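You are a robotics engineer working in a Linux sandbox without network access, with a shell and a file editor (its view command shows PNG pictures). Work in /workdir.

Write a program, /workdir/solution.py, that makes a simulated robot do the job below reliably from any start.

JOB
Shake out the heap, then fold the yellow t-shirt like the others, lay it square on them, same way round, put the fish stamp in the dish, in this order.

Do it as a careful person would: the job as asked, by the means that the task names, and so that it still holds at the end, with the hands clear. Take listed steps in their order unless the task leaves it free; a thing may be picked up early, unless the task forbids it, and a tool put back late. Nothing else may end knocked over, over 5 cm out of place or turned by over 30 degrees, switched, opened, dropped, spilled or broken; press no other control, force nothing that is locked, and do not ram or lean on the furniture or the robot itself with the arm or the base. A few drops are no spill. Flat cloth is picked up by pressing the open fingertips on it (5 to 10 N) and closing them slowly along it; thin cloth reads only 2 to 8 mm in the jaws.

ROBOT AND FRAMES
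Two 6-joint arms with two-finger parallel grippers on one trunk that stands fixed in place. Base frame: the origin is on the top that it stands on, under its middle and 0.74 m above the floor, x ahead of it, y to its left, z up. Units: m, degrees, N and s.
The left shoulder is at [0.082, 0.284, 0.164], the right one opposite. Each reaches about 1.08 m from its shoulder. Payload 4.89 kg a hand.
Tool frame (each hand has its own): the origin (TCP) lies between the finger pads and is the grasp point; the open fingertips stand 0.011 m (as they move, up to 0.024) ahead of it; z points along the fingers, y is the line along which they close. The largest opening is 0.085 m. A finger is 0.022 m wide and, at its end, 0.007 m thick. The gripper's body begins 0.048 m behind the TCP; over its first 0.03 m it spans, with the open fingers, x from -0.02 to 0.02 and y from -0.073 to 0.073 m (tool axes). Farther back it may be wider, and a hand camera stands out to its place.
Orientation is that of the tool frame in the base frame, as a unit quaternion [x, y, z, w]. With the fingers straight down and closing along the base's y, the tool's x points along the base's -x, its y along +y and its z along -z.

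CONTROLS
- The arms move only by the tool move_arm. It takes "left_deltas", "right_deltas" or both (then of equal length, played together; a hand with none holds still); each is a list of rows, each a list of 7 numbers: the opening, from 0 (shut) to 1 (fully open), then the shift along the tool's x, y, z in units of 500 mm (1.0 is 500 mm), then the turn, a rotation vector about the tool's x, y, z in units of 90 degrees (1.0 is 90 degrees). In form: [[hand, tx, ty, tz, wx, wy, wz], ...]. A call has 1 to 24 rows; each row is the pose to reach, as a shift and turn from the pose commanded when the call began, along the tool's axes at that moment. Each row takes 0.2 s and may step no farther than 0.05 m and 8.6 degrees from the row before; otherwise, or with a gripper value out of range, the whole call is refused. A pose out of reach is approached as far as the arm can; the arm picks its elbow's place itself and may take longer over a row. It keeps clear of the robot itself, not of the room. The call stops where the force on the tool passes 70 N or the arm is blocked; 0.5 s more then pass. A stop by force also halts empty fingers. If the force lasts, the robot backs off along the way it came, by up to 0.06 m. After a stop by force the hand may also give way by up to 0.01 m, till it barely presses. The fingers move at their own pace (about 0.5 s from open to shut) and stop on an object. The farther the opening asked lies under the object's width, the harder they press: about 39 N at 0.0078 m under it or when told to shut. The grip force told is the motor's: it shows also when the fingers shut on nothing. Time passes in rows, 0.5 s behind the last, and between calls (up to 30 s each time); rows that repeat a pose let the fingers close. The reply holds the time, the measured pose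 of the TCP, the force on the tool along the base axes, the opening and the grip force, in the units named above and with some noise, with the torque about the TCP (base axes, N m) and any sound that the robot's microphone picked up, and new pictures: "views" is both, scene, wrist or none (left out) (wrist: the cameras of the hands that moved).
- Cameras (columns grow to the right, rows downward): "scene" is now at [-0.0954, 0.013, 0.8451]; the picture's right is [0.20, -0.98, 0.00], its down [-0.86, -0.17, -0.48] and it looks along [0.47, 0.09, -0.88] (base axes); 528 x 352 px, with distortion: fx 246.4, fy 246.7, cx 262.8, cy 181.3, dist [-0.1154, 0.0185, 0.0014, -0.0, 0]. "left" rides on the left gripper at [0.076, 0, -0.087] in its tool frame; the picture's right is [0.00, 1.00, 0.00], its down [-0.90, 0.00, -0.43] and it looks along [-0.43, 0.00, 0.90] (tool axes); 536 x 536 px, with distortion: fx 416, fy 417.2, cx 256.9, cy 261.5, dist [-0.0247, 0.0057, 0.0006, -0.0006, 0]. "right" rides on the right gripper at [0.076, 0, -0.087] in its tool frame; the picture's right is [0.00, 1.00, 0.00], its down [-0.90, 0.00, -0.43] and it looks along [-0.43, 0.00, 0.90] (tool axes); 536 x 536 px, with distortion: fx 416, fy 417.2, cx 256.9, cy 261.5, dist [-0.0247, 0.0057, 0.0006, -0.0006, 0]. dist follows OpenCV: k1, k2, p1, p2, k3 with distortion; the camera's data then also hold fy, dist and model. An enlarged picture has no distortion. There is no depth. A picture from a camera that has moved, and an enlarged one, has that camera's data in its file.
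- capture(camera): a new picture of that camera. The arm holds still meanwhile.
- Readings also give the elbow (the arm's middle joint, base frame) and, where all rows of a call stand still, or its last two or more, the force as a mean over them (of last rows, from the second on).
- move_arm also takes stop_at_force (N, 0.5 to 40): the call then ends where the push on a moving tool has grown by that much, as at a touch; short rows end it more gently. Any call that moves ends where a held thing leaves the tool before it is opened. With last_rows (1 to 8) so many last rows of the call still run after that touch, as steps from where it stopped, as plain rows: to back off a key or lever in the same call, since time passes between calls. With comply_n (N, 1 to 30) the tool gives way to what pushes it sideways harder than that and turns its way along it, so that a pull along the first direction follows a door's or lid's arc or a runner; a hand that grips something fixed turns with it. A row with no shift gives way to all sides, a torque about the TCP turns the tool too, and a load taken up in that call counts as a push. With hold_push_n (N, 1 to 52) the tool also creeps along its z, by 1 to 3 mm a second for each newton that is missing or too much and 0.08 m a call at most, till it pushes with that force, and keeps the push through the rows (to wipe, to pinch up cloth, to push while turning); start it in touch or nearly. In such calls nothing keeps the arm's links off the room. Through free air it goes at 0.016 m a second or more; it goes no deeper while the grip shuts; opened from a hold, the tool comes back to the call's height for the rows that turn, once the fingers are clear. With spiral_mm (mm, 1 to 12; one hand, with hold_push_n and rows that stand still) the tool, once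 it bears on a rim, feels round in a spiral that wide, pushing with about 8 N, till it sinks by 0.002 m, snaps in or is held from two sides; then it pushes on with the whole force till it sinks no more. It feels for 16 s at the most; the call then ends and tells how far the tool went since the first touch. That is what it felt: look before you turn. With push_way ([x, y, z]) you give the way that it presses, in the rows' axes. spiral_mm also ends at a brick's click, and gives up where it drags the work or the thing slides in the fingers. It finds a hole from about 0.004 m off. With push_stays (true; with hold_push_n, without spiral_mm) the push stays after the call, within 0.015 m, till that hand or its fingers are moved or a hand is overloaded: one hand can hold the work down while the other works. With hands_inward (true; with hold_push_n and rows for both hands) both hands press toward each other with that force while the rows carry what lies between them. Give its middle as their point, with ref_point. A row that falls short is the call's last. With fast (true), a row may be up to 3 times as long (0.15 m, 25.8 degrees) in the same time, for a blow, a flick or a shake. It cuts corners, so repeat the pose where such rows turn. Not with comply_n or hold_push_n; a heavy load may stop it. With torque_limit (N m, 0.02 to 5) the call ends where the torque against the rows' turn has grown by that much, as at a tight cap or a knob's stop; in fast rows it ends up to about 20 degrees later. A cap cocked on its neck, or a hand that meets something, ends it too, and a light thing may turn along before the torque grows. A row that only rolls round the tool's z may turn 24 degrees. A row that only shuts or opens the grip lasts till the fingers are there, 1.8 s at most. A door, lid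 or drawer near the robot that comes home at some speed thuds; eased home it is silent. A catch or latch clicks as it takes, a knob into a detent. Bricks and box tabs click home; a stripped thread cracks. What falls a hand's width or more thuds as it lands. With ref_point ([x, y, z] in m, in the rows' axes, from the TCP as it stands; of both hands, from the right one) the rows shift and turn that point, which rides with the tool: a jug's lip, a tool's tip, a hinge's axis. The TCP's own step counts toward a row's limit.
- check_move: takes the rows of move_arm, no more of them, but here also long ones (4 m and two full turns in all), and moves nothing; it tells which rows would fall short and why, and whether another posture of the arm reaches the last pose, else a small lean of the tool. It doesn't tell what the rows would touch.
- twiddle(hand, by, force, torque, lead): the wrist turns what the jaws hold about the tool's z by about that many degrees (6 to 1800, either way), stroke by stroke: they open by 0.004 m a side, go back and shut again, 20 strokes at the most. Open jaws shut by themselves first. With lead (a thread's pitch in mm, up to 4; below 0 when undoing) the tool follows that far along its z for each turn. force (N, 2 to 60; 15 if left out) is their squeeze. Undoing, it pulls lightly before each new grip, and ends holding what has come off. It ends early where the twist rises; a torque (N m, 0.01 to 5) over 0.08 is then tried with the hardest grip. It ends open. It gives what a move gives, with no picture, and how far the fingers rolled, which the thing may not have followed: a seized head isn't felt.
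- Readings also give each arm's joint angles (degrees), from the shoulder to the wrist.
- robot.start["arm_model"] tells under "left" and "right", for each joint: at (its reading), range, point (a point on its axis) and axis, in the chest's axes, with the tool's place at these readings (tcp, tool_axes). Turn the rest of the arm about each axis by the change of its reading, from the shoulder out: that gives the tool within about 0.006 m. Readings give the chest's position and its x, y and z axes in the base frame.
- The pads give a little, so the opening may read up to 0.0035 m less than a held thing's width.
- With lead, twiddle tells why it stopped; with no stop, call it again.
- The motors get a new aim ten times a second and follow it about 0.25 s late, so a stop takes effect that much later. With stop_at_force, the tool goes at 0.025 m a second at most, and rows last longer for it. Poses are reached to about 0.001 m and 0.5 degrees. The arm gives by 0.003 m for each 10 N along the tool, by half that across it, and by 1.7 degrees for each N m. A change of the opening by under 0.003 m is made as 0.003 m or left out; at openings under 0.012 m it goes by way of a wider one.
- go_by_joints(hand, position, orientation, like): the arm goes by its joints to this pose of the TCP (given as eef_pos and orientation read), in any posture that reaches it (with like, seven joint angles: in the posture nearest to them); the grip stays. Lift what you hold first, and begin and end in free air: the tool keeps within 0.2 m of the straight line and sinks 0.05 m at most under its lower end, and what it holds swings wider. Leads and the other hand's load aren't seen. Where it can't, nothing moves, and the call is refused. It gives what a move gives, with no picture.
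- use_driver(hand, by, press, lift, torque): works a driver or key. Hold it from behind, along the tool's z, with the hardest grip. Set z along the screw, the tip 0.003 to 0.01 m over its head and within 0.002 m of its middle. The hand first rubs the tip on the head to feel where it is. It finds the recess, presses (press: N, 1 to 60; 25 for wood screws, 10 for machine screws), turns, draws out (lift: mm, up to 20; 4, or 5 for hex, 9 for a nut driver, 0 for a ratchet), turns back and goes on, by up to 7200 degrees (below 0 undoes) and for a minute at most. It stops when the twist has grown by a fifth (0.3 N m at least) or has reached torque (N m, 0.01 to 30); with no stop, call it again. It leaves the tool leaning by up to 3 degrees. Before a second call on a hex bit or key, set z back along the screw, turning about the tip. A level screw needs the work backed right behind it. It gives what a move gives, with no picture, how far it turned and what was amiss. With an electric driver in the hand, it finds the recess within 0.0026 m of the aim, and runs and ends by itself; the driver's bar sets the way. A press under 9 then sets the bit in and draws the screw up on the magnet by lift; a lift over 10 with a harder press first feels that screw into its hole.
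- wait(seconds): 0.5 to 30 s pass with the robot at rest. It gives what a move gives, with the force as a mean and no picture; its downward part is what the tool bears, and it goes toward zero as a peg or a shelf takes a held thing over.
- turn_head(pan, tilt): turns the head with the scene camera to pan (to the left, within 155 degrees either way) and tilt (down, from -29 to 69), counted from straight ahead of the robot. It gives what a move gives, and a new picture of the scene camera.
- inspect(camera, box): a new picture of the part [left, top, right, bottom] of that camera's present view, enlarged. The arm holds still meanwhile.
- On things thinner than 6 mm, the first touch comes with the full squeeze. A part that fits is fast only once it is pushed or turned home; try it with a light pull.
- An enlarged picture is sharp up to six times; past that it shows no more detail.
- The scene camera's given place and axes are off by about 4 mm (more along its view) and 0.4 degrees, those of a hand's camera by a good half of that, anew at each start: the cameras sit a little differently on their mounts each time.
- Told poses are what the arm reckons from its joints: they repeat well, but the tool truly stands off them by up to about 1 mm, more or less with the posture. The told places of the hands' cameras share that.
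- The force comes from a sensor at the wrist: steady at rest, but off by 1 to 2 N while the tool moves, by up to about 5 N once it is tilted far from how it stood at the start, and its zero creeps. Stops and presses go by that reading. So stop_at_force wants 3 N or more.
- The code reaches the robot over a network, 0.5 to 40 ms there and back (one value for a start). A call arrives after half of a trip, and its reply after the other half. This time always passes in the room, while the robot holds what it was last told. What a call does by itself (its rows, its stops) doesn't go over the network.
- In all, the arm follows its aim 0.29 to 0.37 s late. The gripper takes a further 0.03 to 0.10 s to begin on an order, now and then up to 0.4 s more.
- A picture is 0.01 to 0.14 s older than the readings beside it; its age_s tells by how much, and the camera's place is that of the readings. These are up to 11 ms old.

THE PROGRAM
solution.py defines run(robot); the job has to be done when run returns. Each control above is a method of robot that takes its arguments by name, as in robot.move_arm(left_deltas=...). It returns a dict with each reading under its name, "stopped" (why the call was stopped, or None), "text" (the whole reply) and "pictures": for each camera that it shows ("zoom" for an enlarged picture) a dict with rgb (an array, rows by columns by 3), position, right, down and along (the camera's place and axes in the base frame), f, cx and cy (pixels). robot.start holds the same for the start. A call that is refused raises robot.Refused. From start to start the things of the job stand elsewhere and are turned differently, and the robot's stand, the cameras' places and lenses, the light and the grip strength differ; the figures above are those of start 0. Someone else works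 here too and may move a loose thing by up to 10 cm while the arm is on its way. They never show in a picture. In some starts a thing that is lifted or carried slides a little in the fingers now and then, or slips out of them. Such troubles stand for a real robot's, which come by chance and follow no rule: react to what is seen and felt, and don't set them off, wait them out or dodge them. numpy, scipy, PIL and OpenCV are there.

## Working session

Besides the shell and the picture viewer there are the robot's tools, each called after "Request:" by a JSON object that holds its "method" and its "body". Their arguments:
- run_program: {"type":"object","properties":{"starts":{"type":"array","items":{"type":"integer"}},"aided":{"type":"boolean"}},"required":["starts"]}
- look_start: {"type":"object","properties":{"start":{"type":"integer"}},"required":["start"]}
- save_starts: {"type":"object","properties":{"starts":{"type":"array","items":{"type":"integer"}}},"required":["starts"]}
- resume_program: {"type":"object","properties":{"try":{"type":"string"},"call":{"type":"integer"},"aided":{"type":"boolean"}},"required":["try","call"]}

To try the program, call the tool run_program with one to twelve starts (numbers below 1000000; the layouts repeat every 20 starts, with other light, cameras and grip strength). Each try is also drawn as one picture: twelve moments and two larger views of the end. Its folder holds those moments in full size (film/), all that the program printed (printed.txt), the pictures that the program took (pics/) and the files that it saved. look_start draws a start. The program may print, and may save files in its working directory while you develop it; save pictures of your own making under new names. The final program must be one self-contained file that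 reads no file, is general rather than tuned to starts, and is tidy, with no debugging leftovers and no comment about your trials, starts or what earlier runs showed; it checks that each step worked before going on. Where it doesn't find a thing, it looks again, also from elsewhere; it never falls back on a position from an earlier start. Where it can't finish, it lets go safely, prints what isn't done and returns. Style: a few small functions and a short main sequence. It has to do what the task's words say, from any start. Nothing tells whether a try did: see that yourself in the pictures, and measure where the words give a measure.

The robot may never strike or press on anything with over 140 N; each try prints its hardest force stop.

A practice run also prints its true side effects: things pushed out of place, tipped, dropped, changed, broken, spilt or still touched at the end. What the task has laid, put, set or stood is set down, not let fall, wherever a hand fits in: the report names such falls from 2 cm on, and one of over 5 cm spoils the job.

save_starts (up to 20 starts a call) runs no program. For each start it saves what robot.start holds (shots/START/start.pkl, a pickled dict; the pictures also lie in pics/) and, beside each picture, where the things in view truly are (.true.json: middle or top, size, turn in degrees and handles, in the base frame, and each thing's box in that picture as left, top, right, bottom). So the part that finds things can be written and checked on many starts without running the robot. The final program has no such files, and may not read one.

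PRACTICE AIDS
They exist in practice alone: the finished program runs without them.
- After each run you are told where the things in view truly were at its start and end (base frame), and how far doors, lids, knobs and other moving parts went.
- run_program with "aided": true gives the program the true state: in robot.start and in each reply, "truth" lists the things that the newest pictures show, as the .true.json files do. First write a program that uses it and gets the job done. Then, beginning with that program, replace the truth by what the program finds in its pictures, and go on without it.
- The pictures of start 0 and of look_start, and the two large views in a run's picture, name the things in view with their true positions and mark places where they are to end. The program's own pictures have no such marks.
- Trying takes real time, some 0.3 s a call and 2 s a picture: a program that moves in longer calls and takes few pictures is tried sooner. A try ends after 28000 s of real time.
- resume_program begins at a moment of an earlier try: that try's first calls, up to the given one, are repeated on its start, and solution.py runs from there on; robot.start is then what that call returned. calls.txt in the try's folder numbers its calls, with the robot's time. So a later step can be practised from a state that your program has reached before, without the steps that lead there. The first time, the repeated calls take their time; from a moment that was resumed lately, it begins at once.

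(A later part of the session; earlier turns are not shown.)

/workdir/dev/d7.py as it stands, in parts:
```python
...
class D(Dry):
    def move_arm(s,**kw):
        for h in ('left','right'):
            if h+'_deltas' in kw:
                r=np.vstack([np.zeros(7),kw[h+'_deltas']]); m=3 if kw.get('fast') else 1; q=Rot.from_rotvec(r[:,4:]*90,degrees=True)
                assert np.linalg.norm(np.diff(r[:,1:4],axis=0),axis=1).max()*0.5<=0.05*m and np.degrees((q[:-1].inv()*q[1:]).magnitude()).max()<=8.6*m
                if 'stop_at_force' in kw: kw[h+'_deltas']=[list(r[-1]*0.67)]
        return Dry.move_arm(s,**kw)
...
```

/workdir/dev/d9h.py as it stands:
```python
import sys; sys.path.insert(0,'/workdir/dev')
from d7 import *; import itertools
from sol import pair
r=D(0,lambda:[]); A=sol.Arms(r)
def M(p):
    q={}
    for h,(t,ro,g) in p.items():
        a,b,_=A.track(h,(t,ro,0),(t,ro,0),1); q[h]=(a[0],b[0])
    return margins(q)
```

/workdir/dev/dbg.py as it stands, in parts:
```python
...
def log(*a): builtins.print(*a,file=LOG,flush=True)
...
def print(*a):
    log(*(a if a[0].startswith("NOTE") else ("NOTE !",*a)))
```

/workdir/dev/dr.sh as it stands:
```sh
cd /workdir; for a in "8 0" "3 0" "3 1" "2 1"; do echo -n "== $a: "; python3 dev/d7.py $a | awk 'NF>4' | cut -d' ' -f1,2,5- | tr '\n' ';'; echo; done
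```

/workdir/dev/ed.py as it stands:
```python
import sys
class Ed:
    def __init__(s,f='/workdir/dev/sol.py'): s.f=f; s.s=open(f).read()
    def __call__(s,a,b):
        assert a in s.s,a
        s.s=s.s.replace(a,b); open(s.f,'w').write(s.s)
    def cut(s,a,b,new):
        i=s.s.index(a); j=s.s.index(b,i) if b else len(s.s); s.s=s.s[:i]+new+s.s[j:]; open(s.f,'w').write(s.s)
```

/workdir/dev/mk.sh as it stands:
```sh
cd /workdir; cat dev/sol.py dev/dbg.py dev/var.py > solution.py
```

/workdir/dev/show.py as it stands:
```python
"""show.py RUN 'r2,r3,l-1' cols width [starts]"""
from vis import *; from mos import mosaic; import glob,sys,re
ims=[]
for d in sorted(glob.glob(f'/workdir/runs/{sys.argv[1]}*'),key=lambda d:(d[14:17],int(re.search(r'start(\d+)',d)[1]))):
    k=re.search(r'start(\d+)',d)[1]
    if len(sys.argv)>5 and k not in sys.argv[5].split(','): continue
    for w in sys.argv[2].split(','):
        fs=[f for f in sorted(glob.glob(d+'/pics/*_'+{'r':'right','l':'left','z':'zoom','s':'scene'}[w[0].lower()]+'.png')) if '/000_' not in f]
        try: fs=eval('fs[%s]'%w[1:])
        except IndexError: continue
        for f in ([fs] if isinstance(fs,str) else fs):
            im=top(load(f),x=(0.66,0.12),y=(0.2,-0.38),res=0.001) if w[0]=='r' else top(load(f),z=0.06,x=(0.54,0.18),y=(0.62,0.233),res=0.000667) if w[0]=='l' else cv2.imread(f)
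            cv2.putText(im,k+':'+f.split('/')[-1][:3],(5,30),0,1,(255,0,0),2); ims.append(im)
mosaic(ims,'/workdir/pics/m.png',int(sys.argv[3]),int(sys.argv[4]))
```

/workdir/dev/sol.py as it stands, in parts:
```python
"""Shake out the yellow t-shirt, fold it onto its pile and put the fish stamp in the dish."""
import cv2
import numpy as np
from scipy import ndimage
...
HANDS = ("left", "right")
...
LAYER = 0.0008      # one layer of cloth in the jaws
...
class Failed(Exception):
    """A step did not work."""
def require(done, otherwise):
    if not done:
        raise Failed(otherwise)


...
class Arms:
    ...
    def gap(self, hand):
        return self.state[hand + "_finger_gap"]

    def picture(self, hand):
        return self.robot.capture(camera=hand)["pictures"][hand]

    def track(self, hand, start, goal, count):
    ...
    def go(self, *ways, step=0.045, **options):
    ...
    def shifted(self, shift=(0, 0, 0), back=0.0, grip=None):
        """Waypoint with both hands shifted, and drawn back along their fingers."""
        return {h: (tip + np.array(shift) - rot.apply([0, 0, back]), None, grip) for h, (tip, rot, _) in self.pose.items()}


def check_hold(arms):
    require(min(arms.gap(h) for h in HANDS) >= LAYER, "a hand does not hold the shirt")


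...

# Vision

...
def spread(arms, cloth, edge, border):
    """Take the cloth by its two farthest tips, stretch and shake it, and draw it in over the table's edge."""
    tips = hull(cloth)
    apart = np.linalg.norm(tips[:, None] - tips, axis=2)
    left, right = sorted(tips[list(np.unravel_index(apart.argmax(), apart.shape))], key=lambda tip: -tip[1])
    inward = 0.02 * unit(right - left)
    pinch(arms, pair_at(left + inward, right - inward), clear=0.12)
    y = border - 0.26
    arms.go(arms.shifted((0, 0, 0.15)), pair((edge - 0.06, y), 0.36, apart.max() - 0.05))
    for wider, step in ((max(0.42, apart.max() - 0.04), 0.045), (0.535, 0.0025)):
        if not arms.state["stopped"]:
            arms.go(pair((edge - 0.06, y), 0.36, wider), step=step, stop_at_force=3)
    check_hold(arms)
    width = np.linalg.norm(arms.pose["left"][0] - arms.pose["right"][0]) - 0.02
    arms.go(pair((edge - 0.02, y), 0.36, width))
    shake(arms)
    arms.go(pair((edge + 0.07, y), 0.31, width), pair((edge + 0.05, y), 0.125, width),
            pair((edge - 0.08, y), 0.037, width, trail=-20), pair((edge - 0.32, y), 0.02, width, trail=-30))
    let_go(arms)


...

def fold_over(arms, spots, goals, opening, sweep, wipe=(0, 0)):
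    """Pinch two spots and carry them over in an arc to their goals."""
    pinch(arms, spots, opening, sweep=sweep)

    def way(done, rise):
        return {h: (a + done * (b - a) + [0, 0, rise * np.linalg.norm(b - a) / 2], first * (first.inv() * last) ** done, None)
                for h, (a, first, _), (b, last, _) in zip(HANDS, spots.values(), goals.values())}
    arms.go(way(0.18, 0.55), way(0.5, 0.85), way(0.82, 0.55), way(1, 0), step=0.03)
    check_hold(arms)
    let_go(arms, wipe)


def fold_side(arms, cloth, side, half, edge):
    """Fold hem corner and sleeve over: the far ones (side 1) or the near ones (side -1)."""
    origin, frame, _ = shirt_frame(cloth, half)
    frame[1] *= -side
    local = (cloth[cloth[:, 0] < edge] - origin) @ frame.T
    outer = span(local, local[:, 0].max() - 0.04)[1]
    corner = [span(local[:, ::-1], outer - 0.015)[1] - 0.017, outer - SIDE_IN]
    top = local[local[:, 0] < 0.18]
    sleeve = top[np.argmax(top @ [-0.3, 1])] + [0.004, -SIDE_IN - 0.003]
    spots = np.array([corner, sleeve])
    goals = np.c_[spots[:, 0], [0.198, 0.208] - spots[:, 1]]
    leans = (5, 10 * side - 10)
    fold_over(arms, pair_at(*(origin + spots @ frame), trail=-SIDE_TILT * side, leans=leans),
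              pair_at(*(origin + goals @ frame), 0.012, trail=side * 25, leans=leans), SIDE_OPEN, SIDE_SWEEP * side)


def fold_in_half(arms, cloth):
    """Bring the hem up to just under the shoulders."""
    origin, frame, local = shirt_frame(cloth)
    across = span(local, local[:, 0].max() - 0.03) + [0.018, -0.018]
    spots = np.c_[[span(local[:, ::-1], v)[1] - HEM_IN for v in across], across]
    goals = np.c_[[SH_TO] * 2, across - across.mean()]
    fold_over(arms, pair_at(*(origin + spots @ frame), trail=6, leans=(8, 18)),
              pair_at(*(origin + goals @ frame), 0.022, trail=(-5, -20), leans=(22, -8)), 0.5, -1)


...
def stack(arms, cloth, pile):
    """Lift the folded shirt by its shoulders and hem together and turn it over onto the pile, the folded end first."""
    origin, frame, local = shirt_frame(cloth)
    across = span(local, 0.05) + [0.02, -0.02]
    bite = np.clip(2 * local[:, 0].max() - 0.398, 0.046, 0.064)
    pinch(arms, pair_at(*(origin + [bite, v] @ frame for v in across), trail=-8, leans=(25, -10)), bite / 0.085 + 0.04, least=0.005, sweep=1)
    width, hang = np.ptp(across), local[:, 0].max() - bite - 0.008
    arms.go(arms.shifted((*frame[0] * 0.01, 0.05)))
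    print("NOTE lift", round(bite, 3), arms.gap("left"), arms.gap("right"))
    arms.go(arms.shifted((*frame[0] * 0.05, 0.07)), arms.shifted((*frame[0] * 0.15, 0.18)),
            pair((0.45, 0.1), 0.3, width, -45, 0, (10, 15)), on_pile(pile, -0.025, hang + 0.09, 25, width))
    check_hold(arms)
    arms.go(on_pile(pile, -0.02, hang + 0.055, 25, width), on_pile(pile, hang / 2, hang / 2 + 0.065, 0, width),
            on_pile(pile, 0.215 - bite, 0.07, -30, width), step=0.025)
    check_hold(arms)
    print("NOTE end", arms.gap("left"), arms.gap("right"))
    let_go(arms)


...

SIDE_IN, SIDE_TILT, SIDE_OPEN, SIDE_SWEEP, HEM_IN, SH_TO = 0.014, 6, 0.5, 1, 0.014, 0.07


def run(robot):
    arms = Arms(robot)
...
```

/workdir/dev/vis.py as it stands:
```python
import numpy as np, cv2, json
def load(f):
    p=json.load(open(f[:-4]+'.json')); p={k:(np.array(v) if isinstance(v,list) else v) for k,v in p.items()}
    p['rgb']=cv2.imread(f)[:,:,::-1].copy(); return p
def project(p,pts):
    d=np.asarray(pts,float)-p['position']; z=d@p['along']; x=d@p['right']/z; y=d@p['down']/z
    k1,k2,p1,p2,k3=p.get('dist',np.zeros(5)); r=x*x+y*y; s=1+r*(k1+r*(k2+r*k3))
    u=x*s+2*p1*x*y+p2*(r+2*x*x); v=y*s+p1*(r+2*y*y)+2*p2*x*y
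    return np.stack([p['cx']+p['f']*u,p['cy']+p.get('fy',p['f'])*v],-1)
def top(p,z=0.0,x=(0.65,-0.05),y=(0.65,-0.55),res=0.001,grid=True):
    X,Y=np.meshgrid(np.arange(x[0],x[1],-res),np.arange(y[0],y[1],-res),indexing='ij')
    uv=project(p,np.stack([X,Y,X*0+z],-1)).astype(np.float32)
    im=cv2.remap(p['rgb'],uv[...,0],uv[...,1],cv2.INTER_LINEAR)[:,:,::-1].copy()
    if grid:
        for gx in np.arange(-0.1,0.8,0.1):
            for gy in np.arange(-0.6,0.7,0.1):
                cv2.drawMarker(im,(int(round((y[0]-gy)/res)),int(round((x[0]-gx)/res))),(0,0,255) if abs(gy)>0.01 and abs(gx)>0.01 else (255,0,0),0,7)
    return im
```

Request:
{"method": "resume_program", "body": {"try": "019_start10", "call": 6}}

```text
start 10: the program ran to its end; ended at 18 s after 3 calls; force stops 0; side effects: st tee is still touched; picture: runs/020_start10/film.png
truly, at the start (base frame, m): yellow t-shirt middle [0.433, -0.096, 0.032], its own corners (two of the hem, then the upper outer ends) [[0.354, -0.1, 0.001], [0.426, -0.091, 0.001], [0.482, -0.194, 0.001], [0.378, -0.019, 0.001]], the middle of its top edge [0.517, -0.118, 0.005], 21% lying open; fish stamp middle [0.267, 0.206, 0.023], turned 91.0 degrees; dish top [0.407, 0.209, 0.013], turned 91.0 degrees; dish middle [0.407, 0.209, 0.017], turned 91.0 degrees; folded yellow t-shirt middle [0.358, 0.413, 0.04], turned 93.0 degrees; shirt board middle [0.354, 0.343, 0.005], turned 91.0 degrees; folded yellow t-shirt middle [0.347, 0.408, 0.019], turned 90.0 degrees
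truly, at the end (base frame, m): yellow t-shirt middle [0.433, -0.097, 0.031], its own corners (two of the hem, then the upper outer ends) [[0.354, -0.099, 0.001], [0.426, -0.092, 0.001], [0.479, -0.195, 0.008], [0.378, -0.021, 0.011]], the middle of its top edge [0.517, -0.118, 0.005], 19% lying open; fish stamp middle [0.267, 0.206, 0.023], turned 91.0 degrees; dish top [0.407, 0.209, 0.013], turned 91.0 degrees; dish middle [0.407, 0.209, 0.017], turned 91.0 degrees; shirt board middle [0.354, 0.343, 0.005], turned 91.0 degrees; folded yellow t-shirt middle [0.347, 0.408, 0.019], turned 90.0 degrees; folded yellow t-shirt middle [0.358, 0.413, 0.04], turned 93.0 degrees
```

```bash
cd /workdir; cat runs/020*/log.txt | cut -c1-250
```

```text
VAR -1 {}
1 exp  t16.9 r78 |[0.3764, -0.0187, 0.0297] F[-0.3, 0.3, 1.6] g5.8/6 |[0.4795, -0.1964, 0.0279] F[0.4, 1.3, 5.5] g3.6/22
2 exp  t17.9 r85 |[0.3764, -0.0188, 0.0293] F[-0.7, 0.1, 2.3] g4.3/22 |[0.4795, -0.1964, 0.0279] F[0.4, 1.6, 5.4] g3.6/22
!! EXC Traceback (most recent call last):
  File "solution.py", line 532, in run
    try: main(Spy(robot))
         ~~~~^^^^^^^^^^^^
  File "solution.py", line 540, in exp
    robot.move_arm(left_deltas=[row(0,0.003)],right_deltas=[row(0.045),row(0)])
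    ~~~~~~~~~~~~~~^^^^^^^^^^^^^^^^^^^^^^^^^^^^^^^^^^^^^^^^^^^^^^^^^^^^^^^^^^^^^
  File "solution.py", line 519, in f
    o=getattr(s.r,k)(**kw); s.n+=1
           ~~~~~~~~~~~~^^
Refused: give rows for one hand, or as many for the one as for the other
```

```bash
cd /workdir; sed -n 6,11p runs/019_start10/log.txt | cut -c1-200;  sed -n 16,19p runs/019_start14/log.txt | cut -c1-200;  sed -n 16,19p runs/019_start16/log.txt | cut -c1-200; cat > dev/w2.py <<'E'
import glob,re,sys
for f in sorted(glob.glob('/workdir/runs/01[79]*/log.txt')):
    L=[l for l in open(f) if ' g' in l and '|' in l]
    out=[]
    for i,l in enumerate(L[:-1]):
        g=re.findall(r' g([\d.]+)/(\d+)',l); n=re.findall(r' g([\d.]+)/(\d+)',L[i+1])
        F=re.findall(r'F\[[-\d.]+, [-\d.]+, ([-\d.]+)\]',l)
        if l.split()[1].endswith('pinch') and float(g[0][0])<10:
            for k in (0,1):
                if int(g[k][1])<15: out.append(f"{l.split()[1].split('/')[-2][:3]} F{F[k]} {'/'.join(g[k])}>{'/'.join(n[k])}")
    print(f.split('/')[-2],' | '.join(out))
E
python3 dev/w2.py
```

```text
5 shake_out/spread/pinch  t8.0 r31 |[0.376, -0.0185, 0.0274] F[-1.6, -1.9, 13.4] g26.3/2 |[0.4799, -0.1964, 0.027] F[1.9, 2.3, 9.7] g27.7/2 TRUE [[0.354, -0.1, 0.001], [0.426, -0.092, 0.001], [0.483, 
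6 shake_out/spread/pinch  t14.4 r128 |[0.3761, -0.0182, 0.028] F[-3.0, -1.8, 13.6] g7.6/5 |[0.4801, -0.1962, 0.0277] F[2.7, 2.1, 9.9] g5.8/2 TRUE [[0.354, -0.099, 0.001], [0.426, -0.092, 0.001], [0.48
7 shake_out/spread  t17.1 r182 |[0.514, -0.0053, 0.3838] F[-0.3, 0.1, 0.1] g6.5/3 |[0.5137, -0.2025, 0.3841] F[0.4, 0.5, -0.5] g3.6/22 TRUE [[0.557, 0.064, 0.109], [0.477, -0.162, 0.073], [0.514, -0.2
8 shake_out/spread  t22.2 r275 |[0.514, 0.1056, 0.3844] F[0.3, -1.0, -0.2] g6.5/3 |[0.5129, -0.3136, 0.3838] F[-0.4, 1.0, -0.4] g3.6/22 TRUE [[0.504, 0.068, 0.09], [0.502, -0.226, 0.088], [0.513, -0.3
9 shake_out/spread  t24.0 r311 |[0.5136, 0.1233, 0.3844] F[0.4, 0.2, 0.1] g0.0/15 |[0.5139, -0.3312, 0.3842] F[-0.2, 0.9, -0.8] g3.6/22 TRUE [[0.503, -0.258, 0.006], [0.469, -0.452, 0.097], [0.514, -0
!! EXC  fold_shirt(arms)
15 shake_out/find_cloth/survey capture tNone r497 TRUE [[0.496, 0.073, 0.006], [0.511, -0.243, 0.008], [0.26, -0.33, 0.008], [0.243, 0.089, 0.023]] [0.344, -0.115, 0.006] 0.66 0.036
16 shake_out/lay_flat/pinch  t48.3 r604 |[0.4997, 0.0635, 0.0261] F[-0.8, 0.8, 7.2] g7.6/2 |[0.5136, -0.2293, 0.0261] F[-1.3, 0.2, 7.8] g2.6/9 TRUE [[0.498, 0.071, 0.009], [0.515, -0.241, 0.01], [0.26
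17 shake_out/lay_flat  t51.3 r653 |[0.4219, 0.0745, 0.4739] F[0.0, 0.0, -0.2] g0.0/17 |[0.4217, -0.2141, 0.4738] F[0.1, -0.1, -0.5] g2.6/10 TRUE [[0.432, -0.266, 0.189], [0.422, -0.226, 0.458], [0.472
18 shake_out/lay_flat/shake  t53.6 r676 |[0.4218, 0.075, 0.4747] F[0.9, -0.4, 0.3] g0.0/17 |[0.4219, -0.2137, 0.4743] F[-0.2, -0.4, -0.2] g2.6/10 TRUE [[0.425, -0.257, 0.188], [0.422, -0.225, 0.458], 
15 shake_out/find_cloth/survey capture tNone r463 TRUE [[0.505, -0.256, 0.007], [0.515, 0.056, 0.013], [0.257, 0.149, 0.008], [0.238, -0.29, 0.012]] [0.337, -0.082, 0.002] 0.67 0.036
16 shake_out/lay_flat/pinch  t48.4 r575 |[0.5147, 0.0441, 0.0259] F[-1.1, 0.6, 5.5] g1.9/17 |[0.5061, -0.2479, 0.0262] F[-2.4, -0.3, 10.9] g7.7/3 TRUE [[0.51, -0.255, 0.001], [0.516, 0.056, 0.011], [0
17 shake_out/lay_flat  t49.7 r595 |[0.4684, 0.0558, 0.1504] F[0.1, -0.1, 0.1] g1.9/17 |[0.4636, -0.235, 0.1482] F[0.3, -0.1, -0.4] g0.0/13 TRUE [[0.536, -0.203, 0.005], [0.469, 0.068, 0.135], [0.256, 
!! EXC in(parts) for join, parts in zip((np.vstack, Rot.concatenate, np.vstack), zip(*legs[h]))]
017_start10 spr F12.9 7.2/5>6.5/3 | lay F7.4 7.6/4>2.5/19 | fol F7.9 3.2/7>2.9/6 | fol F8.0 3.6/4>2.9/3 | fol F6.0 4.3/13>3.6/22 | fol F17.9 6.5/14>4.7/22 | fol F11.6 4.0/5>3.6/4 | fol F10.4 4.3/6>3.6/4 | sta F12.5 7.2/12>6.1/10
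017_start11 spr F9.8 3.7/8>3.7/7 | fol F7.7 4.1/13>4.1/12
017_start12 spr F13.3 5.8/6>4.7/4 | lay F8.9 6.1/3>2.9/30 | fol F7.9 3.6/5>3.2/5 | fol F12.8 3.6/9>3.2/9
017_start13 spr F11.4 7.2/6>3.6/36 | fol F5.0 2.9/6>2.9/6 | fol F13.5 4.4/9>4.4/8 | fol F6.2 2.9/9>2.9/9 | fol F11.0 2.5/10>2.5/10 | fol F7.8 4.4/6>4.0/4
017_start14 spr F12.9 7.3/6>6.3/4 | spr F10.0 5.9/6>4.3/2
017_start15 spr F10.7 4.4/8>4.0/7 | lay F8.9 6.0/4>2.4/30 | fol F8.0 3.2/6>2.8/5 | fol F11.3 4.0/11>3.6/11 | fol F5.6 2.8/4>2.0/31 | fol F13.1 3.6/8>3.2/7 | fol F8.9 3.6/10>3.6/9 | fol F15.2 4.8/8>4.0/5
017_start16 lay F8.6 6.1/3>1.9/21 | fol F7.5 2.9/4>2.9/4 | fol F10.3 4.8/5>4.5/4 | fol F5.9 3.5/7>3.2/6
017_start17 spr F10.4 5.2/3>2.8/29 | spr F10.0 6.4/6>5.6/3 | fol F7.8 3.2/4>2.8/4 | fol F5.0 3.2/3>2.0/29 | fol F7.3 2.8/5>2.8/4 | fol F8.6 2.0/4>2.0/4
017_start18 spr F10.2 6.7/5>3.2/45 | fol F7.6 2.9/6>2.3/5 | fol F6.7 2.9/5>2.0/45 | fol F3.8 2.3/11>2.3/10 | fol F10.2 4.1/8>3.5/7 | fol F10.6 4.3/6>2.9/45
017_start19 spr F10.7 5.3/10>4.8/8 | fol F4.4 2.9/14>2.9/13 | fol F10.9 3.5/8>2.9/6 | fol F7.8 2.9/7>2.9/8 | fol F7.5 2.0/13>2.0/12
017_start8 spr F12.9 6.4/7>4.3/26 | spr F10.4 4.3/5>4.3/4 | lay F9.9 2.9/11>2.9/11 | lay F8.6 5.2/4>2.0/26 | fol F9.9 3.5/9>2.3/7 | fol F8.4 3.5/4>3.2/2 | fol F30.1 2.3/8>2.9/8
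017_start9 spr F11.1 6.0/10>4.3/35 | fol F7.7 2.9/12>2.4/11 | fol F11.0 3.6/14>3.1/13 | fol F10.8 4.1/13>3.6/13 | fol F11.5 4.1/14>3.6/14 | fol F10.9 3.6/7>3.6/8 | fol F15.4 4.3/6>4.1/6
019_start10 spr F13.6 7.6/5>6.5/3 | spr F9.9 5.8/2>3.6/22
019_start11 spr F11.1 6.3/6>3.7/36 | fol F7.3 3.0/12>3.0/12 | fol F9.9 5.9/5>2.2/36
019_start12 spr F13.2 6.1/5>3.2/30 | lay F8.3 4.0/6>3.2/3 | fol F7.7 4.0/8>3.6/8
019_start13 spr F10.1 6.5/4>3.2/36
019_start14 spr F13.3 6.9/8>4.3/20 | lay F7.2 7.6/2>0.0/17 | lay F7.8 2.6/9>2.6/10
019_start15 spr F10.6 5.2/4>3.2/31 | fol F10.0 4.0/6>4.0/5 | fol F7.8 2.4/14>2.4/14 | fol F15.7 3.6/10>3.6/10
019_start16 spr F10.3 6.7/4>3.5/21 | lay F10.9 7.7/3>0.0/13
019_start17 spr F10.1 6.4/6>5.6/4
019_start18 spr F10.2 6.1/6>3.2/46
019_start19 spr F10.7 5.9/7>5.5/5 | spr F10.2 4.0/7>4.0/7 | fol F7.8 2.9/9>2.9/9 | fol F7.0 3.3/6>3.3/7 | fol F8.6 3.5/10>3.5/10
019_start8 spr F12.4 6.7/6>6.1/5 | lay F5.8 6.1/3>2.0/26 | fol F10.4 6.4/9>6.4/9
019_start9 spr F10.5 4.3/4>2.9/35 | spr F11.1 6.5/8>5.5/6 | fol F11.6 4.1/7>3.6/4 | fol F14.2 6.5/7>3.1/35
```

```bash
cd /workdir; grep -B1 "70 N" runs/019_start12/log.txt runs/019_start17/log.txt | cut -c1-330 | head; grep -l "70 N" runs/*/log.txt; grep -h "fold_in_half/fold_over/pinch" runs/01[479]*/log.txt | grep -v "g[3-8][0-9]\." | cut -c1-150; cat dev/d7.py
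```

```text
runs/019_start12/log.txt-NOTE [0.44  0.262 0.254]
runs/019_start12/log.txt:31 fold_side/fold_over/pinch  t92.2 r902 |[0.1937, 0.0944, 0.0263] F[-1.3, 0.9, 0.0] g21.6/0 |[0.1256, -0.2096, 0.0276] F[0.5, 2.3, 1.3] g19.4/0 TRUE [[0.189, 0.104, 0.005], [0.398, 0.101, 0.015], [0.44, -0.237, 0.017], [0.125, -0.227, 0.005]] [0.357, -0.315, 0.002] 0.78 0.04 !! stopped in row 24 (right 
--
runs/019_start12/log.txt-    raise Failed(otherwise)
runs/019_start12/log.txt:<run_path>.Failed: stopped in row 24 (right hand): the force on the tool passed its limit at 70 N (the readings are from after the stop); the commanded pose is now the measured one
--
runs/019_start17/log.txt-38 fold_in_half/fold_over/pinch  t104.4 r934 |[0.4289, 0.144, 0.0449] F[0.0, -0.8, 0.8] g44.4/0 |[0.2795, 0.1339, 0.0446] F[1.6, 1.2, 0.3] g42.4/0 TRUE [[0.33, 0.125, 0.018], [0.387, 0.121, 0.02], [0.413, -0.216, 0.018], [0.379, -0.196, 0.022]] [0.375, -0.29, 0.002] 0.52 0.04
runs/019_start17/log.txt:39 fold_in_half/fold_over/pinch  t106.1 r957 |[0.4297, 0.1399, 0.0265] F[-0.3, -1.2, 3.7] g22.4/0 |[0.2805, 0.1316, 0.0279] F[1.7, 0.3, 3.2] g22.8/1 TRUE [[0.335, 0.131, 0.017], [0.389, 0.128, 0.016], [0.412, -0.213, 0.017], [0.377, -0.194, 0.023]] [0.375, -0.289, 0.002] 0.53 0.04 !! stopped in row 6 (le
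--
runs/019_start17/log.txt-    raise Failed(otherwise)
runs/013_start0/log.txt
runs/019_start12/log.txt
runs/019_start17/log.txt
37 fold_in_half/fold_over/pinch  t124.0 r1394 |[0.4244, 0.1104, 0.0285] F[1.2, -1.5, 10.2] g2.9/38 |[0.2712, 0.1102, 0.0285] F[-0.8, -1.8, 8.7] g5.2/6
37 fold_in_half/fold_over/pinch  t115.5 r1321 |[0.4215, 0.1253, 0.0279] F[-0.6, -1.6, 7.7] g3.9/5 |[0.2729, 0.1218, 0.0282] F[-1.2, -1.6, 6.3] g4.4/8 
38 fold_in_half/fold_over/pinch  t122.2 r1370 |[0.4144, 0.1273, 0.0279] F[0.3, -2.5, 11.2] g4.8/4 |[0.2629, 0.1264, 0.0278] F[-0.3, -2.0, 6.2] g4.5/5 
38 fold_in_half/fold_over/pinch  t116.2 r1331 |[0.434, 0.1068, 0.0281] F[0.1, -2.5, 10.6] g5.6/4 |[0.2843, 0.0979, 0.0292] F[-0.9, -1.4, 7.1] g3.0/36 
37 fold_in_half/fold_over/pinch  t116.2 r1322 |[0.4184, 0.122, 0.0286] F[0.8, -1.5, 9.6] g5.1/8 |[0.2734, 0.1232, 0.0289] F[0.9, -2.8, 11.7] g5.1/5 TR
36 fold_in_half/fold_over/pinch  t114.2 r1316 |[0.4064, 0.1362, 0.028] F[0.2, -0.7, 7.3] g4.1/8 |[0.2612, 0.1339, 0.0283] F[-0.7, -2.6, 9.4] g3.2/9 TR
38 fold_in_half/fold_over/pinch  t121.5 r1324 |[0.4102, 0.1281, 0.0281] F[-0.4, -1.3, 8.7] g4.8/7 |[0.2612, 0.131, 0.0283] F[1.0, -1.1, 7.3] g1.5/41 T
38 fold_in_half/fold_over/pinch  t117.5 r1278 |[0.4326, 0.1192, 0.0285] F[0.1, -1.8, 10.0] g6.1/6 |[0.2755, 0.1063, 0.0283] F[-0.8, -2.0, 5.5] g3.2/23
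37 fold_in_half/fold_over/pinch  t117.8 r1361 |[0.4353, 0.1143, 0.0281] F[-0.1, -1.2, 11.6] g4.0/5 |[0.2874, 0.1164, 0.0296] F[0.0, -2.3, 10.4] g4.3/6
37 fold_in_half/fold_over/pinch  t116.0 r1370 |[0.4233, 0.1299, 0.0278] F[-0.1, 0.7, 7.8] g4.4/6 |[0.266, 0.0997, 0.0281] F[-0.6, -2.3, 9.8] g1.5/36 T
36 fold_in_half/fold_over/pinch  t119.4 r1474 |[0.4185, 0.1335, 0.0286] F[1.0, -1.9, 8.9] g3.6/10 |[0.2672, 0.1363, 0.0288] F[-0.8, -2.7, 15.2] g4.8/8
38 fold_in_half/fold_over/pinch  t118.8 r1348 |[0.4361, 0.1036, 0.0279] F[-0.6, -3.3, 10.2] g4.1/8 |[0.2804, 0.1005, 0.0289] F[1.7, -1.3, 10.6] g4.3/6
38 fold_in_half/fold_over/pinch  t116.9 r1425 |[0.4446, 0.124, 0.0279] F[-0.3, -1.8, 10.9] g3.6/7 |[0.2846, 0.1201, 0.0285] F[-0.6, -3.4, 15.4] g4.3/6
38 fold_in_half/fold_over/pinch  t113.7 r1022 |[0.4264, 0.0963, 0.0271] F[0.0, 0.5, 8.6] g3.3/35 |[0.2666, 0.0994, 0.0282] F[-1.0, 2.7, 9.9] g5.9/5 TR
38 fold_in_half/fold_over/pinch  t104.0 r964 |[0.4326, 0.1195, 0.028] F[-0.8, -0.2, 11.5] g2.9/36 |[0.2761, 0.1182, 0.0284] F[-1.3, -0.6, 11.5] g2.9/3
38 fold_in_half/fold_over/pinch  t111.4 r1072 |[0.4322, 0.1282, 0.0277] F[-0.2, 0.7, 12.2] g3.2/31 |[0.2667, 0.1337, 0.0284] F[-0.2, 0.1, 7.9] g2.4/31
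39 fold_in_half/fold_over/pinch  t106.1 r957 |[0.4297, 0.1399, 0.0265] F[-0.3, -1.2, 3.7] g22.4/0 |[0.2805, 0.1316, 0.0279] F[1.7, 0.3, 3.2] g22.8/1 T
38 fold_in_half/fold_over/pinch  t110.3 r1050 |[0.4305, 0.0944, 0.027] F[-0.4, 1.1, 8.6] g3.5/10 |[0.2671, 0.0967, 0.0278] F[2.0, 0.8, 12.7] g2.9/44 T
38 fold_in_half/fold_over/pinch  t115.4 r1091 |[0.4359, 0.1281, 0.0278] F[-0.4, 3.9, 10.4] g6.4/9 |[0.2679, 0.1304, 0.0284] F[1.0, 1.7, 7.8] g3.5/26 T
39 fold_in_half/fold_over/pinch  t114.9 r1020 |[0.4386, 0.1293, 0.0268] F[0.2, 1.5, 11.0] g3.1/35 |[0.283, 0.1211, 0.0282] F[0.9, 1.9, 7.3] g3.1/34 TR
"""dry run with drawn shapes: d7.py start way [quiet]"""
import sys; sys.path.insert(0,'/workdir/dev')
from dry import *; import json,glob,traceback,cv2,sol
def shape(poly,c,ang):
    P=np.array(poly)@sol.axes([np.cos(np.radians(ang)),np.sin(np.radians(ang))])+c; m=np.zeros(sol.GRID.shape[:2],np.uint8)
    cv2.fillPoly(m,[np.int32(((P-sol.GRID[0,0])/sol.CELL)[:,::-1])],1); return sol.GRID[m>0]
SIDE=[(0,0.161),(0.245,0.161),(0.24,0.2),(0.32,0.231),(0.39,0.14),(0.43,0.053),(0.417,0)]; FOLD=[(0,0.093),(0.405,0.093),(0.43,0.053),(0.417,0)]
mir=lambda a,b:a+[(u,-v) for u,v in b[::-1]]
class D(Dry):
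    def move_arm(s,**kw):
        for h in ('left','right'):
            if h+'_deltas' in kw:
                r=np.vstack([np.zeros(7),kw[h+'_deltas']]); m=3 if kw.get('fast') else 1; q=Rot.from_rotvec(r[:,4:]*90,degrees=True)
                assert np.linalg.norm(np.diff(r[:,1:4],axis=0),axis=1).max()*0.5<=0.05*m and np.degrees((q[:-1].inv()*q[1:]).magnitude()).max()<=8.6*m
                if 'stop_at_force' in kw: kw[h+'_deltas']=[list(r[-1]*0.67)]
        return Dry.move_arm(s,**kw)
def dry(k,face):
    T=json.load(open(f'/workdir/shots/{k}/pics/000_scene.true.json'))['things']; b=[t for t in T if t['name']=='shirt board'][0]; a=np.radians(b['yaw']-90)
    F=sol.axes([np.cos(a),np.sin(a)]); border=min((b['centre'][:2]+np.array([u,-0.185])@F)[1] for u in(-.15,.15)); hem=np.array([0.348,border-0.03])
    S=[shape([(0.125,0),(0,0.09),(-0.125,0),(0,-0.09)],(0.43,-0.105),-60),shape(mir(SIDE[:2],SIDE[:2]),(0.52,border-0.26),180),shape(mir(SIDE,SIDE),hem,-90),shape(mir(FOLD,SIDE),hem+[0.01,0],-90),shape(mir(FOLD,FOLD),hem,-90),
       shape(mir([(0.2,0.093)]+FOLD[1:],[(0.2,0.093)]+FOLD[1:]),hem,-90)]
    sol.find_room=lambda a:(0.57,border); sol.find_cloth=lambda *a:(S.pop(0),[]); sol.print_faces_robot=lambda *a:face
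    sol.find_pile=lambda a:(b['centre'][:2]+np.array([0.116,0.068])@F,F)
    sol.check_shape=lambda *a:S.pop(0); sol.print=lambda *a:0; sol.Arms.gap=lambda s,h:0.03; r=D(k,lambda:[]); sol.fold_shirt(sol.Arms(r)); return r
if __name__=='__main__': dry(int(sys.argv[1]),int(sys.argv[2]))
```

```bash
cd /workdir; python3 dev/show.py 019 'r3,r5,r6,l3' 4 1400 9,15,19; cat dev/g2.py; ls runs/019_start9/film
```

```text
from d9h import *
piles=[]
for k in range(20):
    T=json.load(open(f'/workdir/shots/{k}/pics/000_scene.true.json'))['things']; b=[t for t in T if t['name']=='shirt board'][0]; a=np.radians(b['yaw']-90)
    F=sol.axes([np.cos(a),np.sin(a)]); piles.append((b['centre'][:2]+np.array([0.116,0.068])@F,F))
def W(near,z,tr,w,leans):
    ms=[M(pair(e-near*F[0],z,w,sol.heading(F[0]),tr,leans)) for e,F in piles]
    return ' '.join(f"{k} {min(m[k] for m in ms):.3f}@{np.argmin([m[k] for m in ms])}" for k in ms[0] if min(m[k] for m in ms)<0.05)
if __name__=='__main__':
  print([(np.round(e,2).tolist(),round(sol.heading(F[0]))) for e,F in piles])
  for near,z in ((0.165,0.075),(0.235,0.078),(0.25,0.078),(0.25,0.12)):
    for tr in (-25,-35,-45,(-30,-50)):
      for leans in ((0,22),(-8,28)): print(near,z,tr,leans,W(near,z,tr,0.14,leans))
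00_0s.png
01_15s.png
02_35s.png
03_51s.png
04_58s.png
05_75s.png
06_95s.png
07_109s.png
08_121s.png
09_142s.png
10_167s.png
11_182s.png
```

View /workdir/pics/m.png

```text
read_image /workdir/pics/m.png failed: ret.returncode=1, ret.stderr=b'convert: the picture is 5600x3903 pixels; each side may be at most 4096\n'
```

```bash
cd /workdir; python3 dev/show.py 019 'r3,r5,r6,l3' 4 350 9,15,19
```

```text
(no output)
```

View /workdir/pics/m.png

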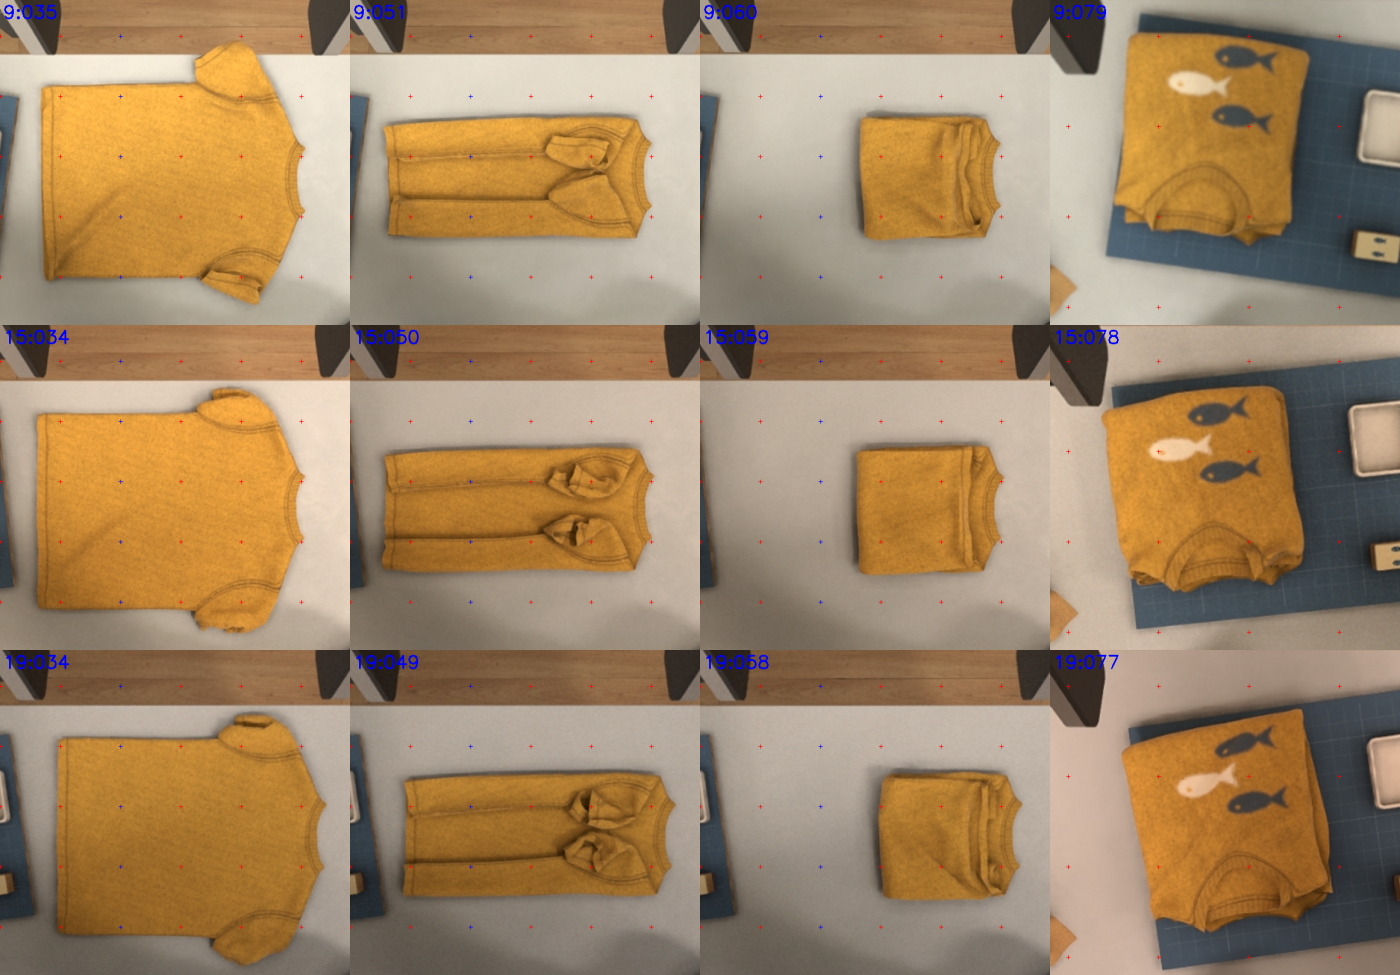

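```bash
cd /workdir; cat > dev/var.py <<'E'
def exp(robot):
    def row(g,z=0): return [g,0,0,-z/0.5,0,0,0]
    o=robot.move_arm(left_deltas=[row(0.04,0.0015),row(0,0.003)],right_deltas=[row(0.04,0.0015),row(0,0.003)])
    log(o["text"])
    o=robot.move_arm(left_deltas=[row(0.04),row(0)],right_deltas=[row(0.04),row(0)])
    log(o["text"])
    o=robot.move_arm(left_deltas=[row(0,0.02)],right_deltas=[row(0,0.02)])
def vary(v):
    return {"main":exp}
E
sh dev/mk.sh
```

```text
(no output)
```

Request:
{"method": "resume_program", "body": {"try": "019_start10", "call": 6}}

```text
start 10: the program ran to its end; ended at 24 s after 3 calls; force stops 0; side effects: st tee is still touched; picture: runs/021_start10/film.png
truly, at the start (base frame, m): yellow t-shirt middle [0.433, -0.096, 0.032], its own corners (two of the hem, then the upper outer ends) [[0.354, -0.1, 0.001], [0.426, -0.091, 0.001], [0.482, -0.194, 0.001], [0.378, -0.019, 0.001]], the middle of its top edge [0.517, -0.118, 0.005], 21% lying open; fish stamp middle [0.267, 0.206, 0.023], turned 91.0 degrees; dish top [0.407, 0.209, 0.013], turned 91.0 degrees; dish middle [0.407, 0.209, 0.017], turned 91.0 degrees; folded yellow t-shirt middle [0.358, 0.413, 0.04], turned 93.0 degrees; shirt board middle [0.354, 0.343, 0.005], turned 91.0 degrees; folded yellow t-shirt middle [0.347, 0.408, 0.019], turned 90.0 degrees
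truly, at the end (base frame, m): yellow t-shirt middle [0.433, -0.097, 0.034], its own corners (two of the hem, then the upper outer ends) [[0.354, -0.099, 0.001], [0.426, -0.092, 0.001], [0.477, -0.195, 0.026], [0.377, -0.019, 0.027]], the middle of its top edge [0.517, -0.118, 0.005], 19% lying open; fish stamp middle [0.267, 0.206, 0.023], turned 91.0 degrees; dish top [0.407, 0.209, 0.013], turned 91.0 degrees; dish middle [0.407, 0.209, 0.017], turned 91.0 degrees; shirt board middle [0.354, 0.343, 0.005], turned 91.0 degrees; folded yellow t-shirt middle [0.347, 0.408, 0.019], turned 90.0 degrees; folded yellow t-shirt middle [0.358, 0.413, 0.04], turned 93.0 degrees
```

```bash
cd /workdir; cat runs/021*/log.txt | grep -v "^left_\|^right_\|^chest\|^head" | cut -c1-350
```

```text
VAR -1 {}
1 exp  t16.1 r52 |[0.3763, -0.0179, 0.0285] F[0.7, -1.0, 5.9] g4.3/22 |[0.4795, -0.1965, 0.028] F[1.3, 1.2, 5.2] g3.6/19
clock: 16.1
left joints allow a turn about the tool's z of: [150.0, -190.0]
right joints allow a turn about the tool's z of: [280.0, -60.0]
2 exp  t22.7 r96 |[0.376, -0.0183, 0.0296] F[-0.4, 0.3, 1.0] g4.3/22 |[0.4801, -0.1964, 0.0289] F[0.4, 0.8, 0.9] g4.3/4
clock: 22.7
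left joints allow a turn about the tool's z of: [150.0, -190.0]
right joints allow a turn about the tool's z of: [280.0, -60.0]
3 exp  t23.6 r102 |[0.3758, -0.0167, 0.0457] F[0.5, -0.1, -0.4] g4.3/22 |[0.4782, -0.1965, 0.0459] F[0.0, 0.8, -0.7] g4.3/4
```

```bash
cd /workdir/dev; cp sol.py sol_019.py; python3 - <<'E'
from ed import *
rep=Ed()
rep('import cv2\n','from contextlib import suppress\nfrom itertools import combinations\n\nimport cv2\n')
rep('''        return self.state[hand + "_finger_gap"]
''','''        return self.state[hand + "_finger_gap"]

    def holds(self, hand, layers=1):
        return layers * LAYER <= self.gap(hand) < 0.016
''')
rep.cut('def check_hold','# Vision','''def check_hold(arms, layers=1):
    require(all(arms.holds(h, layers) for h in HANDS), "a hand does not hold the shirt")


def pinch(arms, spots, opening=0.45, clear=0.06, layers=1, sweep=0):
    """Press the open fingertips on the cloth and close them slowly along it.

    A hand that gets too little tries again, and one that soft cloth has stopped early squeezes again.
    With sweep 1 the front fingers stand still while the rear ones gather the edge; with -1 the other way round."""
    def way(z, grip, hands):
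        ahead = dict(zip(HANDS, sweep * 0.0425 * max(grip - 0.18, 0) * np.array([1, -1])))
        return {h: (tip + rot.apply([0, ahead[h], 0]) * [1, 1, 0] + [0, 0, z + 0.009 * abs(rot.apply([1, 0, 0])[2])], rot, grip)
                for h, (tip, rot, _) in spots.items() if h in hands}
    empty = HANDS
    for wide in np.minimum(opening + np.array([0, 0.12, 0.24]), 1):
        arms.go(way(clear, wide, empty), way(0.02, wide, empty))
        with suppress(Failed):
            arms.go(way(0.008, wide, empty),
                    *[way(-0.001 - 0.012 * grip ** 2.5, grip, empty) for grip in (wide, *np.linspace(wide, 0.18, 5), 0)])
        for _ in range(3):
            weak = [h for h in empty if arms.holds(h) and arms.state[h + "_grasp_force"] < 13]
            if weak:
                arms.go(way(0.0005, 0.04, weak), way(0.002, 0, weak))
        empty = [h for h in empty if not arms.holds(h, layers)]
        if not empty:
            return
        arms.go(way(0.003, 0.3, empty))
    raise Failed("the cloth does not come into the fingers")


def let_go(arms):
    arms.go(arms.shifted(grip=0.35), arms.shifted((0, 0, 0.01), back=0.015), arms.shifted((0, 0, 0.04), back=0.015))


''')
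rep('opening, sweep, wipe=(0, 0)):','opening, sweep=0):')
rep('let_go(arms, wipe)','let_go(arms)')
rep('outer - SIDE_IN]','outer - 0.007]')
rep('-SIDE_IN - 0.003]','-0.01]')
rep('trail=-SIDE_TILT * side, ','')
rep('SIDE_OPEN, SIDE_SWEEP * side)','0.35)')
rep('- HEM_IN for','- 0.014 for')
rep('[SH_TO] * 2','[0.058, 0.058]')
rep('trail=6, leans','trail=3, leans')
rep('''    bite = np.clip(2 * local[:, 0].max() - 0.398, 0.046, 0.064)
''','''    bite = np.clip(2 * local[:, 0].max() - 0.398, 0.046, 0.053)
''')
rep('least=0.005','layers=6')
rep('''SIDE_IN, SIDE_TILT, SIDE_OPEN, SIDE_SWEEP, HEM_IN, SH_TO = 0.014, 6, 0.5, 1, 0.014, 0.07


''','')
E
cat > var.py <<'E'
def vary(v):
    return {}
E
sed -i 's/sol.Arms.gap=lambda s,h:0.03/sol.Arms.gap=lambda s,h:0.007/' d7.py; cat dry.py; sh dr.sh
```

```text
"""Dry-run robot: kinematics only, reports the margins of every call."""
import numpy as np, pickle, sys, runpy, os, builtins
from scipy.spatial.transform import Rotation as Rot
os.chdir('/tmp')
L=runpy.run_path('/workdir/dev/lib.py'); skeleton=L['skeleton']
def un(v): return v/np.linalg.norm(v)
def pts(h,sk,pos,rot):
    sh,ue,el,w1,P,W=sk[:6]; base=np.array([0.06,0.42 if h=='left' else -0.42,0.164]); n=un(base-sh); a5=un(W-P); z=rot.apply([0,0,1]); T=lambda *v:pos+rot.apply(v)
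    caps=[(base-[0,0,0.12],base+[0,0,0.02],0.06),(sh-0.02*n,sh+0.1*n,0.06),(sh,ue,0.05),(ue-0.01*n,ue+0.11*n,0.055),(el,w1,0.04),(w1-0.02*n,P,0.04),(P-0.02*a5,W,0.04),(W-0.02*z,W+0.14*z,0.04),
      (T(0,-0.04,-0.07),T(0,0.04,-0.07),0.025),(T(0,0,-0.07),T(0,0,0.01),0.014),(T(0.04,0,-0.11),T(0.08,0,-0.1),0.025)]
    t=np.linspace(0,1,12)[:,None]
    return np.vstack([a*(1-t)+b*t for a,b,r in caps]),np.repeat([c[2] for c in caps],12)
def j6(sk,rot):
    a5=un(sk[5]-sk[4]); return np.degrees(np.arccos(np.clip(-a5@rot.apply([1,0,0]),-1,1)))
def margins(pose):
    S={h:skeleton(h,*pose[h]) for h in pose}; P={h:pts(h,S[h][0],*pose[h]) for h in S}
    dist=lambda a,b:(np.linalg.norm(a[0][:,None]-b[0][None],axis=2)-a[1][:,None]-b[1][None]).min()
    return dict(wall=min(S[h][0][1:3,0].min() for h in S)+0.15, reach=0.817-max(S[h][1] for h in S), sing=min(S[h][2] for h in S)/10,
        arms=dist(P['left'],P['right']), own=min(dist((P[h][0][:36],P[h][1][:36]),(P[h][0][60:],P[h][1][60:])) for h in S),
        mast=min((np.hypot(P[h][0][:,0],P[h][0][:,1])-P[h][1]).min()-0.035 for h in S), table=min((P[h][0][:,2]-P[h][1])[np.r_[60:96,131]].min() for h in S),
        j6=min(175-j6(S[h][0],pose[h][1]) for h in S)/500)
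class Dry:
    class Refused(Exception): pass
    def __init__(s,k,truth):
        s.start=pickle.load(open(f'/workdir/shots/{k}/start.pkl','rb')); s.truth=truth; s.n=0; s.rec=[]
        s.pose={h:(np.array(s.start[h+'_eef_pos']),Rot.from_quat(s.start[h+'_orientation'])) for h in('left','right')}; s.t=0
        s.start=s.reply()
    def reply(s):
        d=dict(s.start); d['clock']=s.t; d['pictures']={**d['pictures'],'zoom':d['pictures']['scene']}; d['truth']=s.truth()
        for h,(p,r) in s.pose.items(): d[h+'_eef_pos']=list(p); d[h+'_orientation']=list(r.as_quat())
        return d
    def move_arm(s,**kw):
        p0=dict(s.pose); rows={h:kw[h+'_deltas'] for h in p0 if h+'_deltas' in kw}; ms=[]
        for i in range(len(next(iter(rows.values())))):
            for h in rows:
                r=np.array(rows[h][i]); s.pose[h]=(p0[h][0]+p0[h][1].apply(r[1:4]*0.5),p0[h][1]*Rot.from_rotvec(r[4:]*90,degrees=True))
            ms.append(margins(s.pose)); s.rec.append((s.n+1,dict(s.pose))); s.t+=0.2
        s.t+=0.7; s.n+=1
        f=sys._getframe(); 
        while f.f_code.co_name in('move_arm','play','go','move','f'): f=f.f_back
        builtins.print(s.n,f.f_code.co_name,f.f_lineno,f't{s.t:.0f}',' '.join(f"{k} {min(m[k] for m in ms):.3f}@{np.argmin([m[k] for m in ms])}" for k in ms[0] if min(m[k] for m in ms)<0.035))
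        return s.reply()
    def __getattr__(s,k): return lambda **kw: s.reply()
== 8 0: 20 lay_flat j6 0.032@17;22 let_go wall 0.034@2;30 pinch wall 0.034@4;37 pinch j6 0.023@15;38 pinch j6 0.023@0;39 pinch j6 0.026@0;40 pinch j6 0.026@0;41 pinch j6 0.026@0;42 fold_over j6 0.030@0;53 pat_down arms 0.034@11;
== 3 0: 20 lay_flat j6 0.022@17;30 pinch wall 0.019@3;37 pinch j6 0.030@16;38 pinch j6 0.030@0;39 pinch j6 0.033@0;40 pinch j6 0.033@0;41 pinch j6 0.033@0;44 pinch reach 0.023@1;45 pinch reach 0.033@0;53 pat_down arms 0.034@11;
== 3 1: 21 lay_flat j6 0.030@11;22 let_go j6 0.030@1;30 pinch wall 0.019@3;37 pinch j6 0.030@15;38 pinch j6 0.030@0;39 pinch j6 0.033@0;40 pinch j6 0.033@0;41 pinch j6 0.033@0;44 pinch reach 0.023@1;45 pinch reach 0.033@0;53 pat_down arms 0.034@11;
== 2 1: 21 lay_flat j6 0.026@11;22 let_go j6 0.025@1;30 pinch wall 0.032@2;37 pinch j6 0.025@15;38 pinch j6 0.025@0;39 pinch j6 0.029@0;40 pinch j6 0.029@0;41 pinch j6 0.029@0;42 fold_over j6 0.032@0;53 pat_down arms 0.034@11;
```

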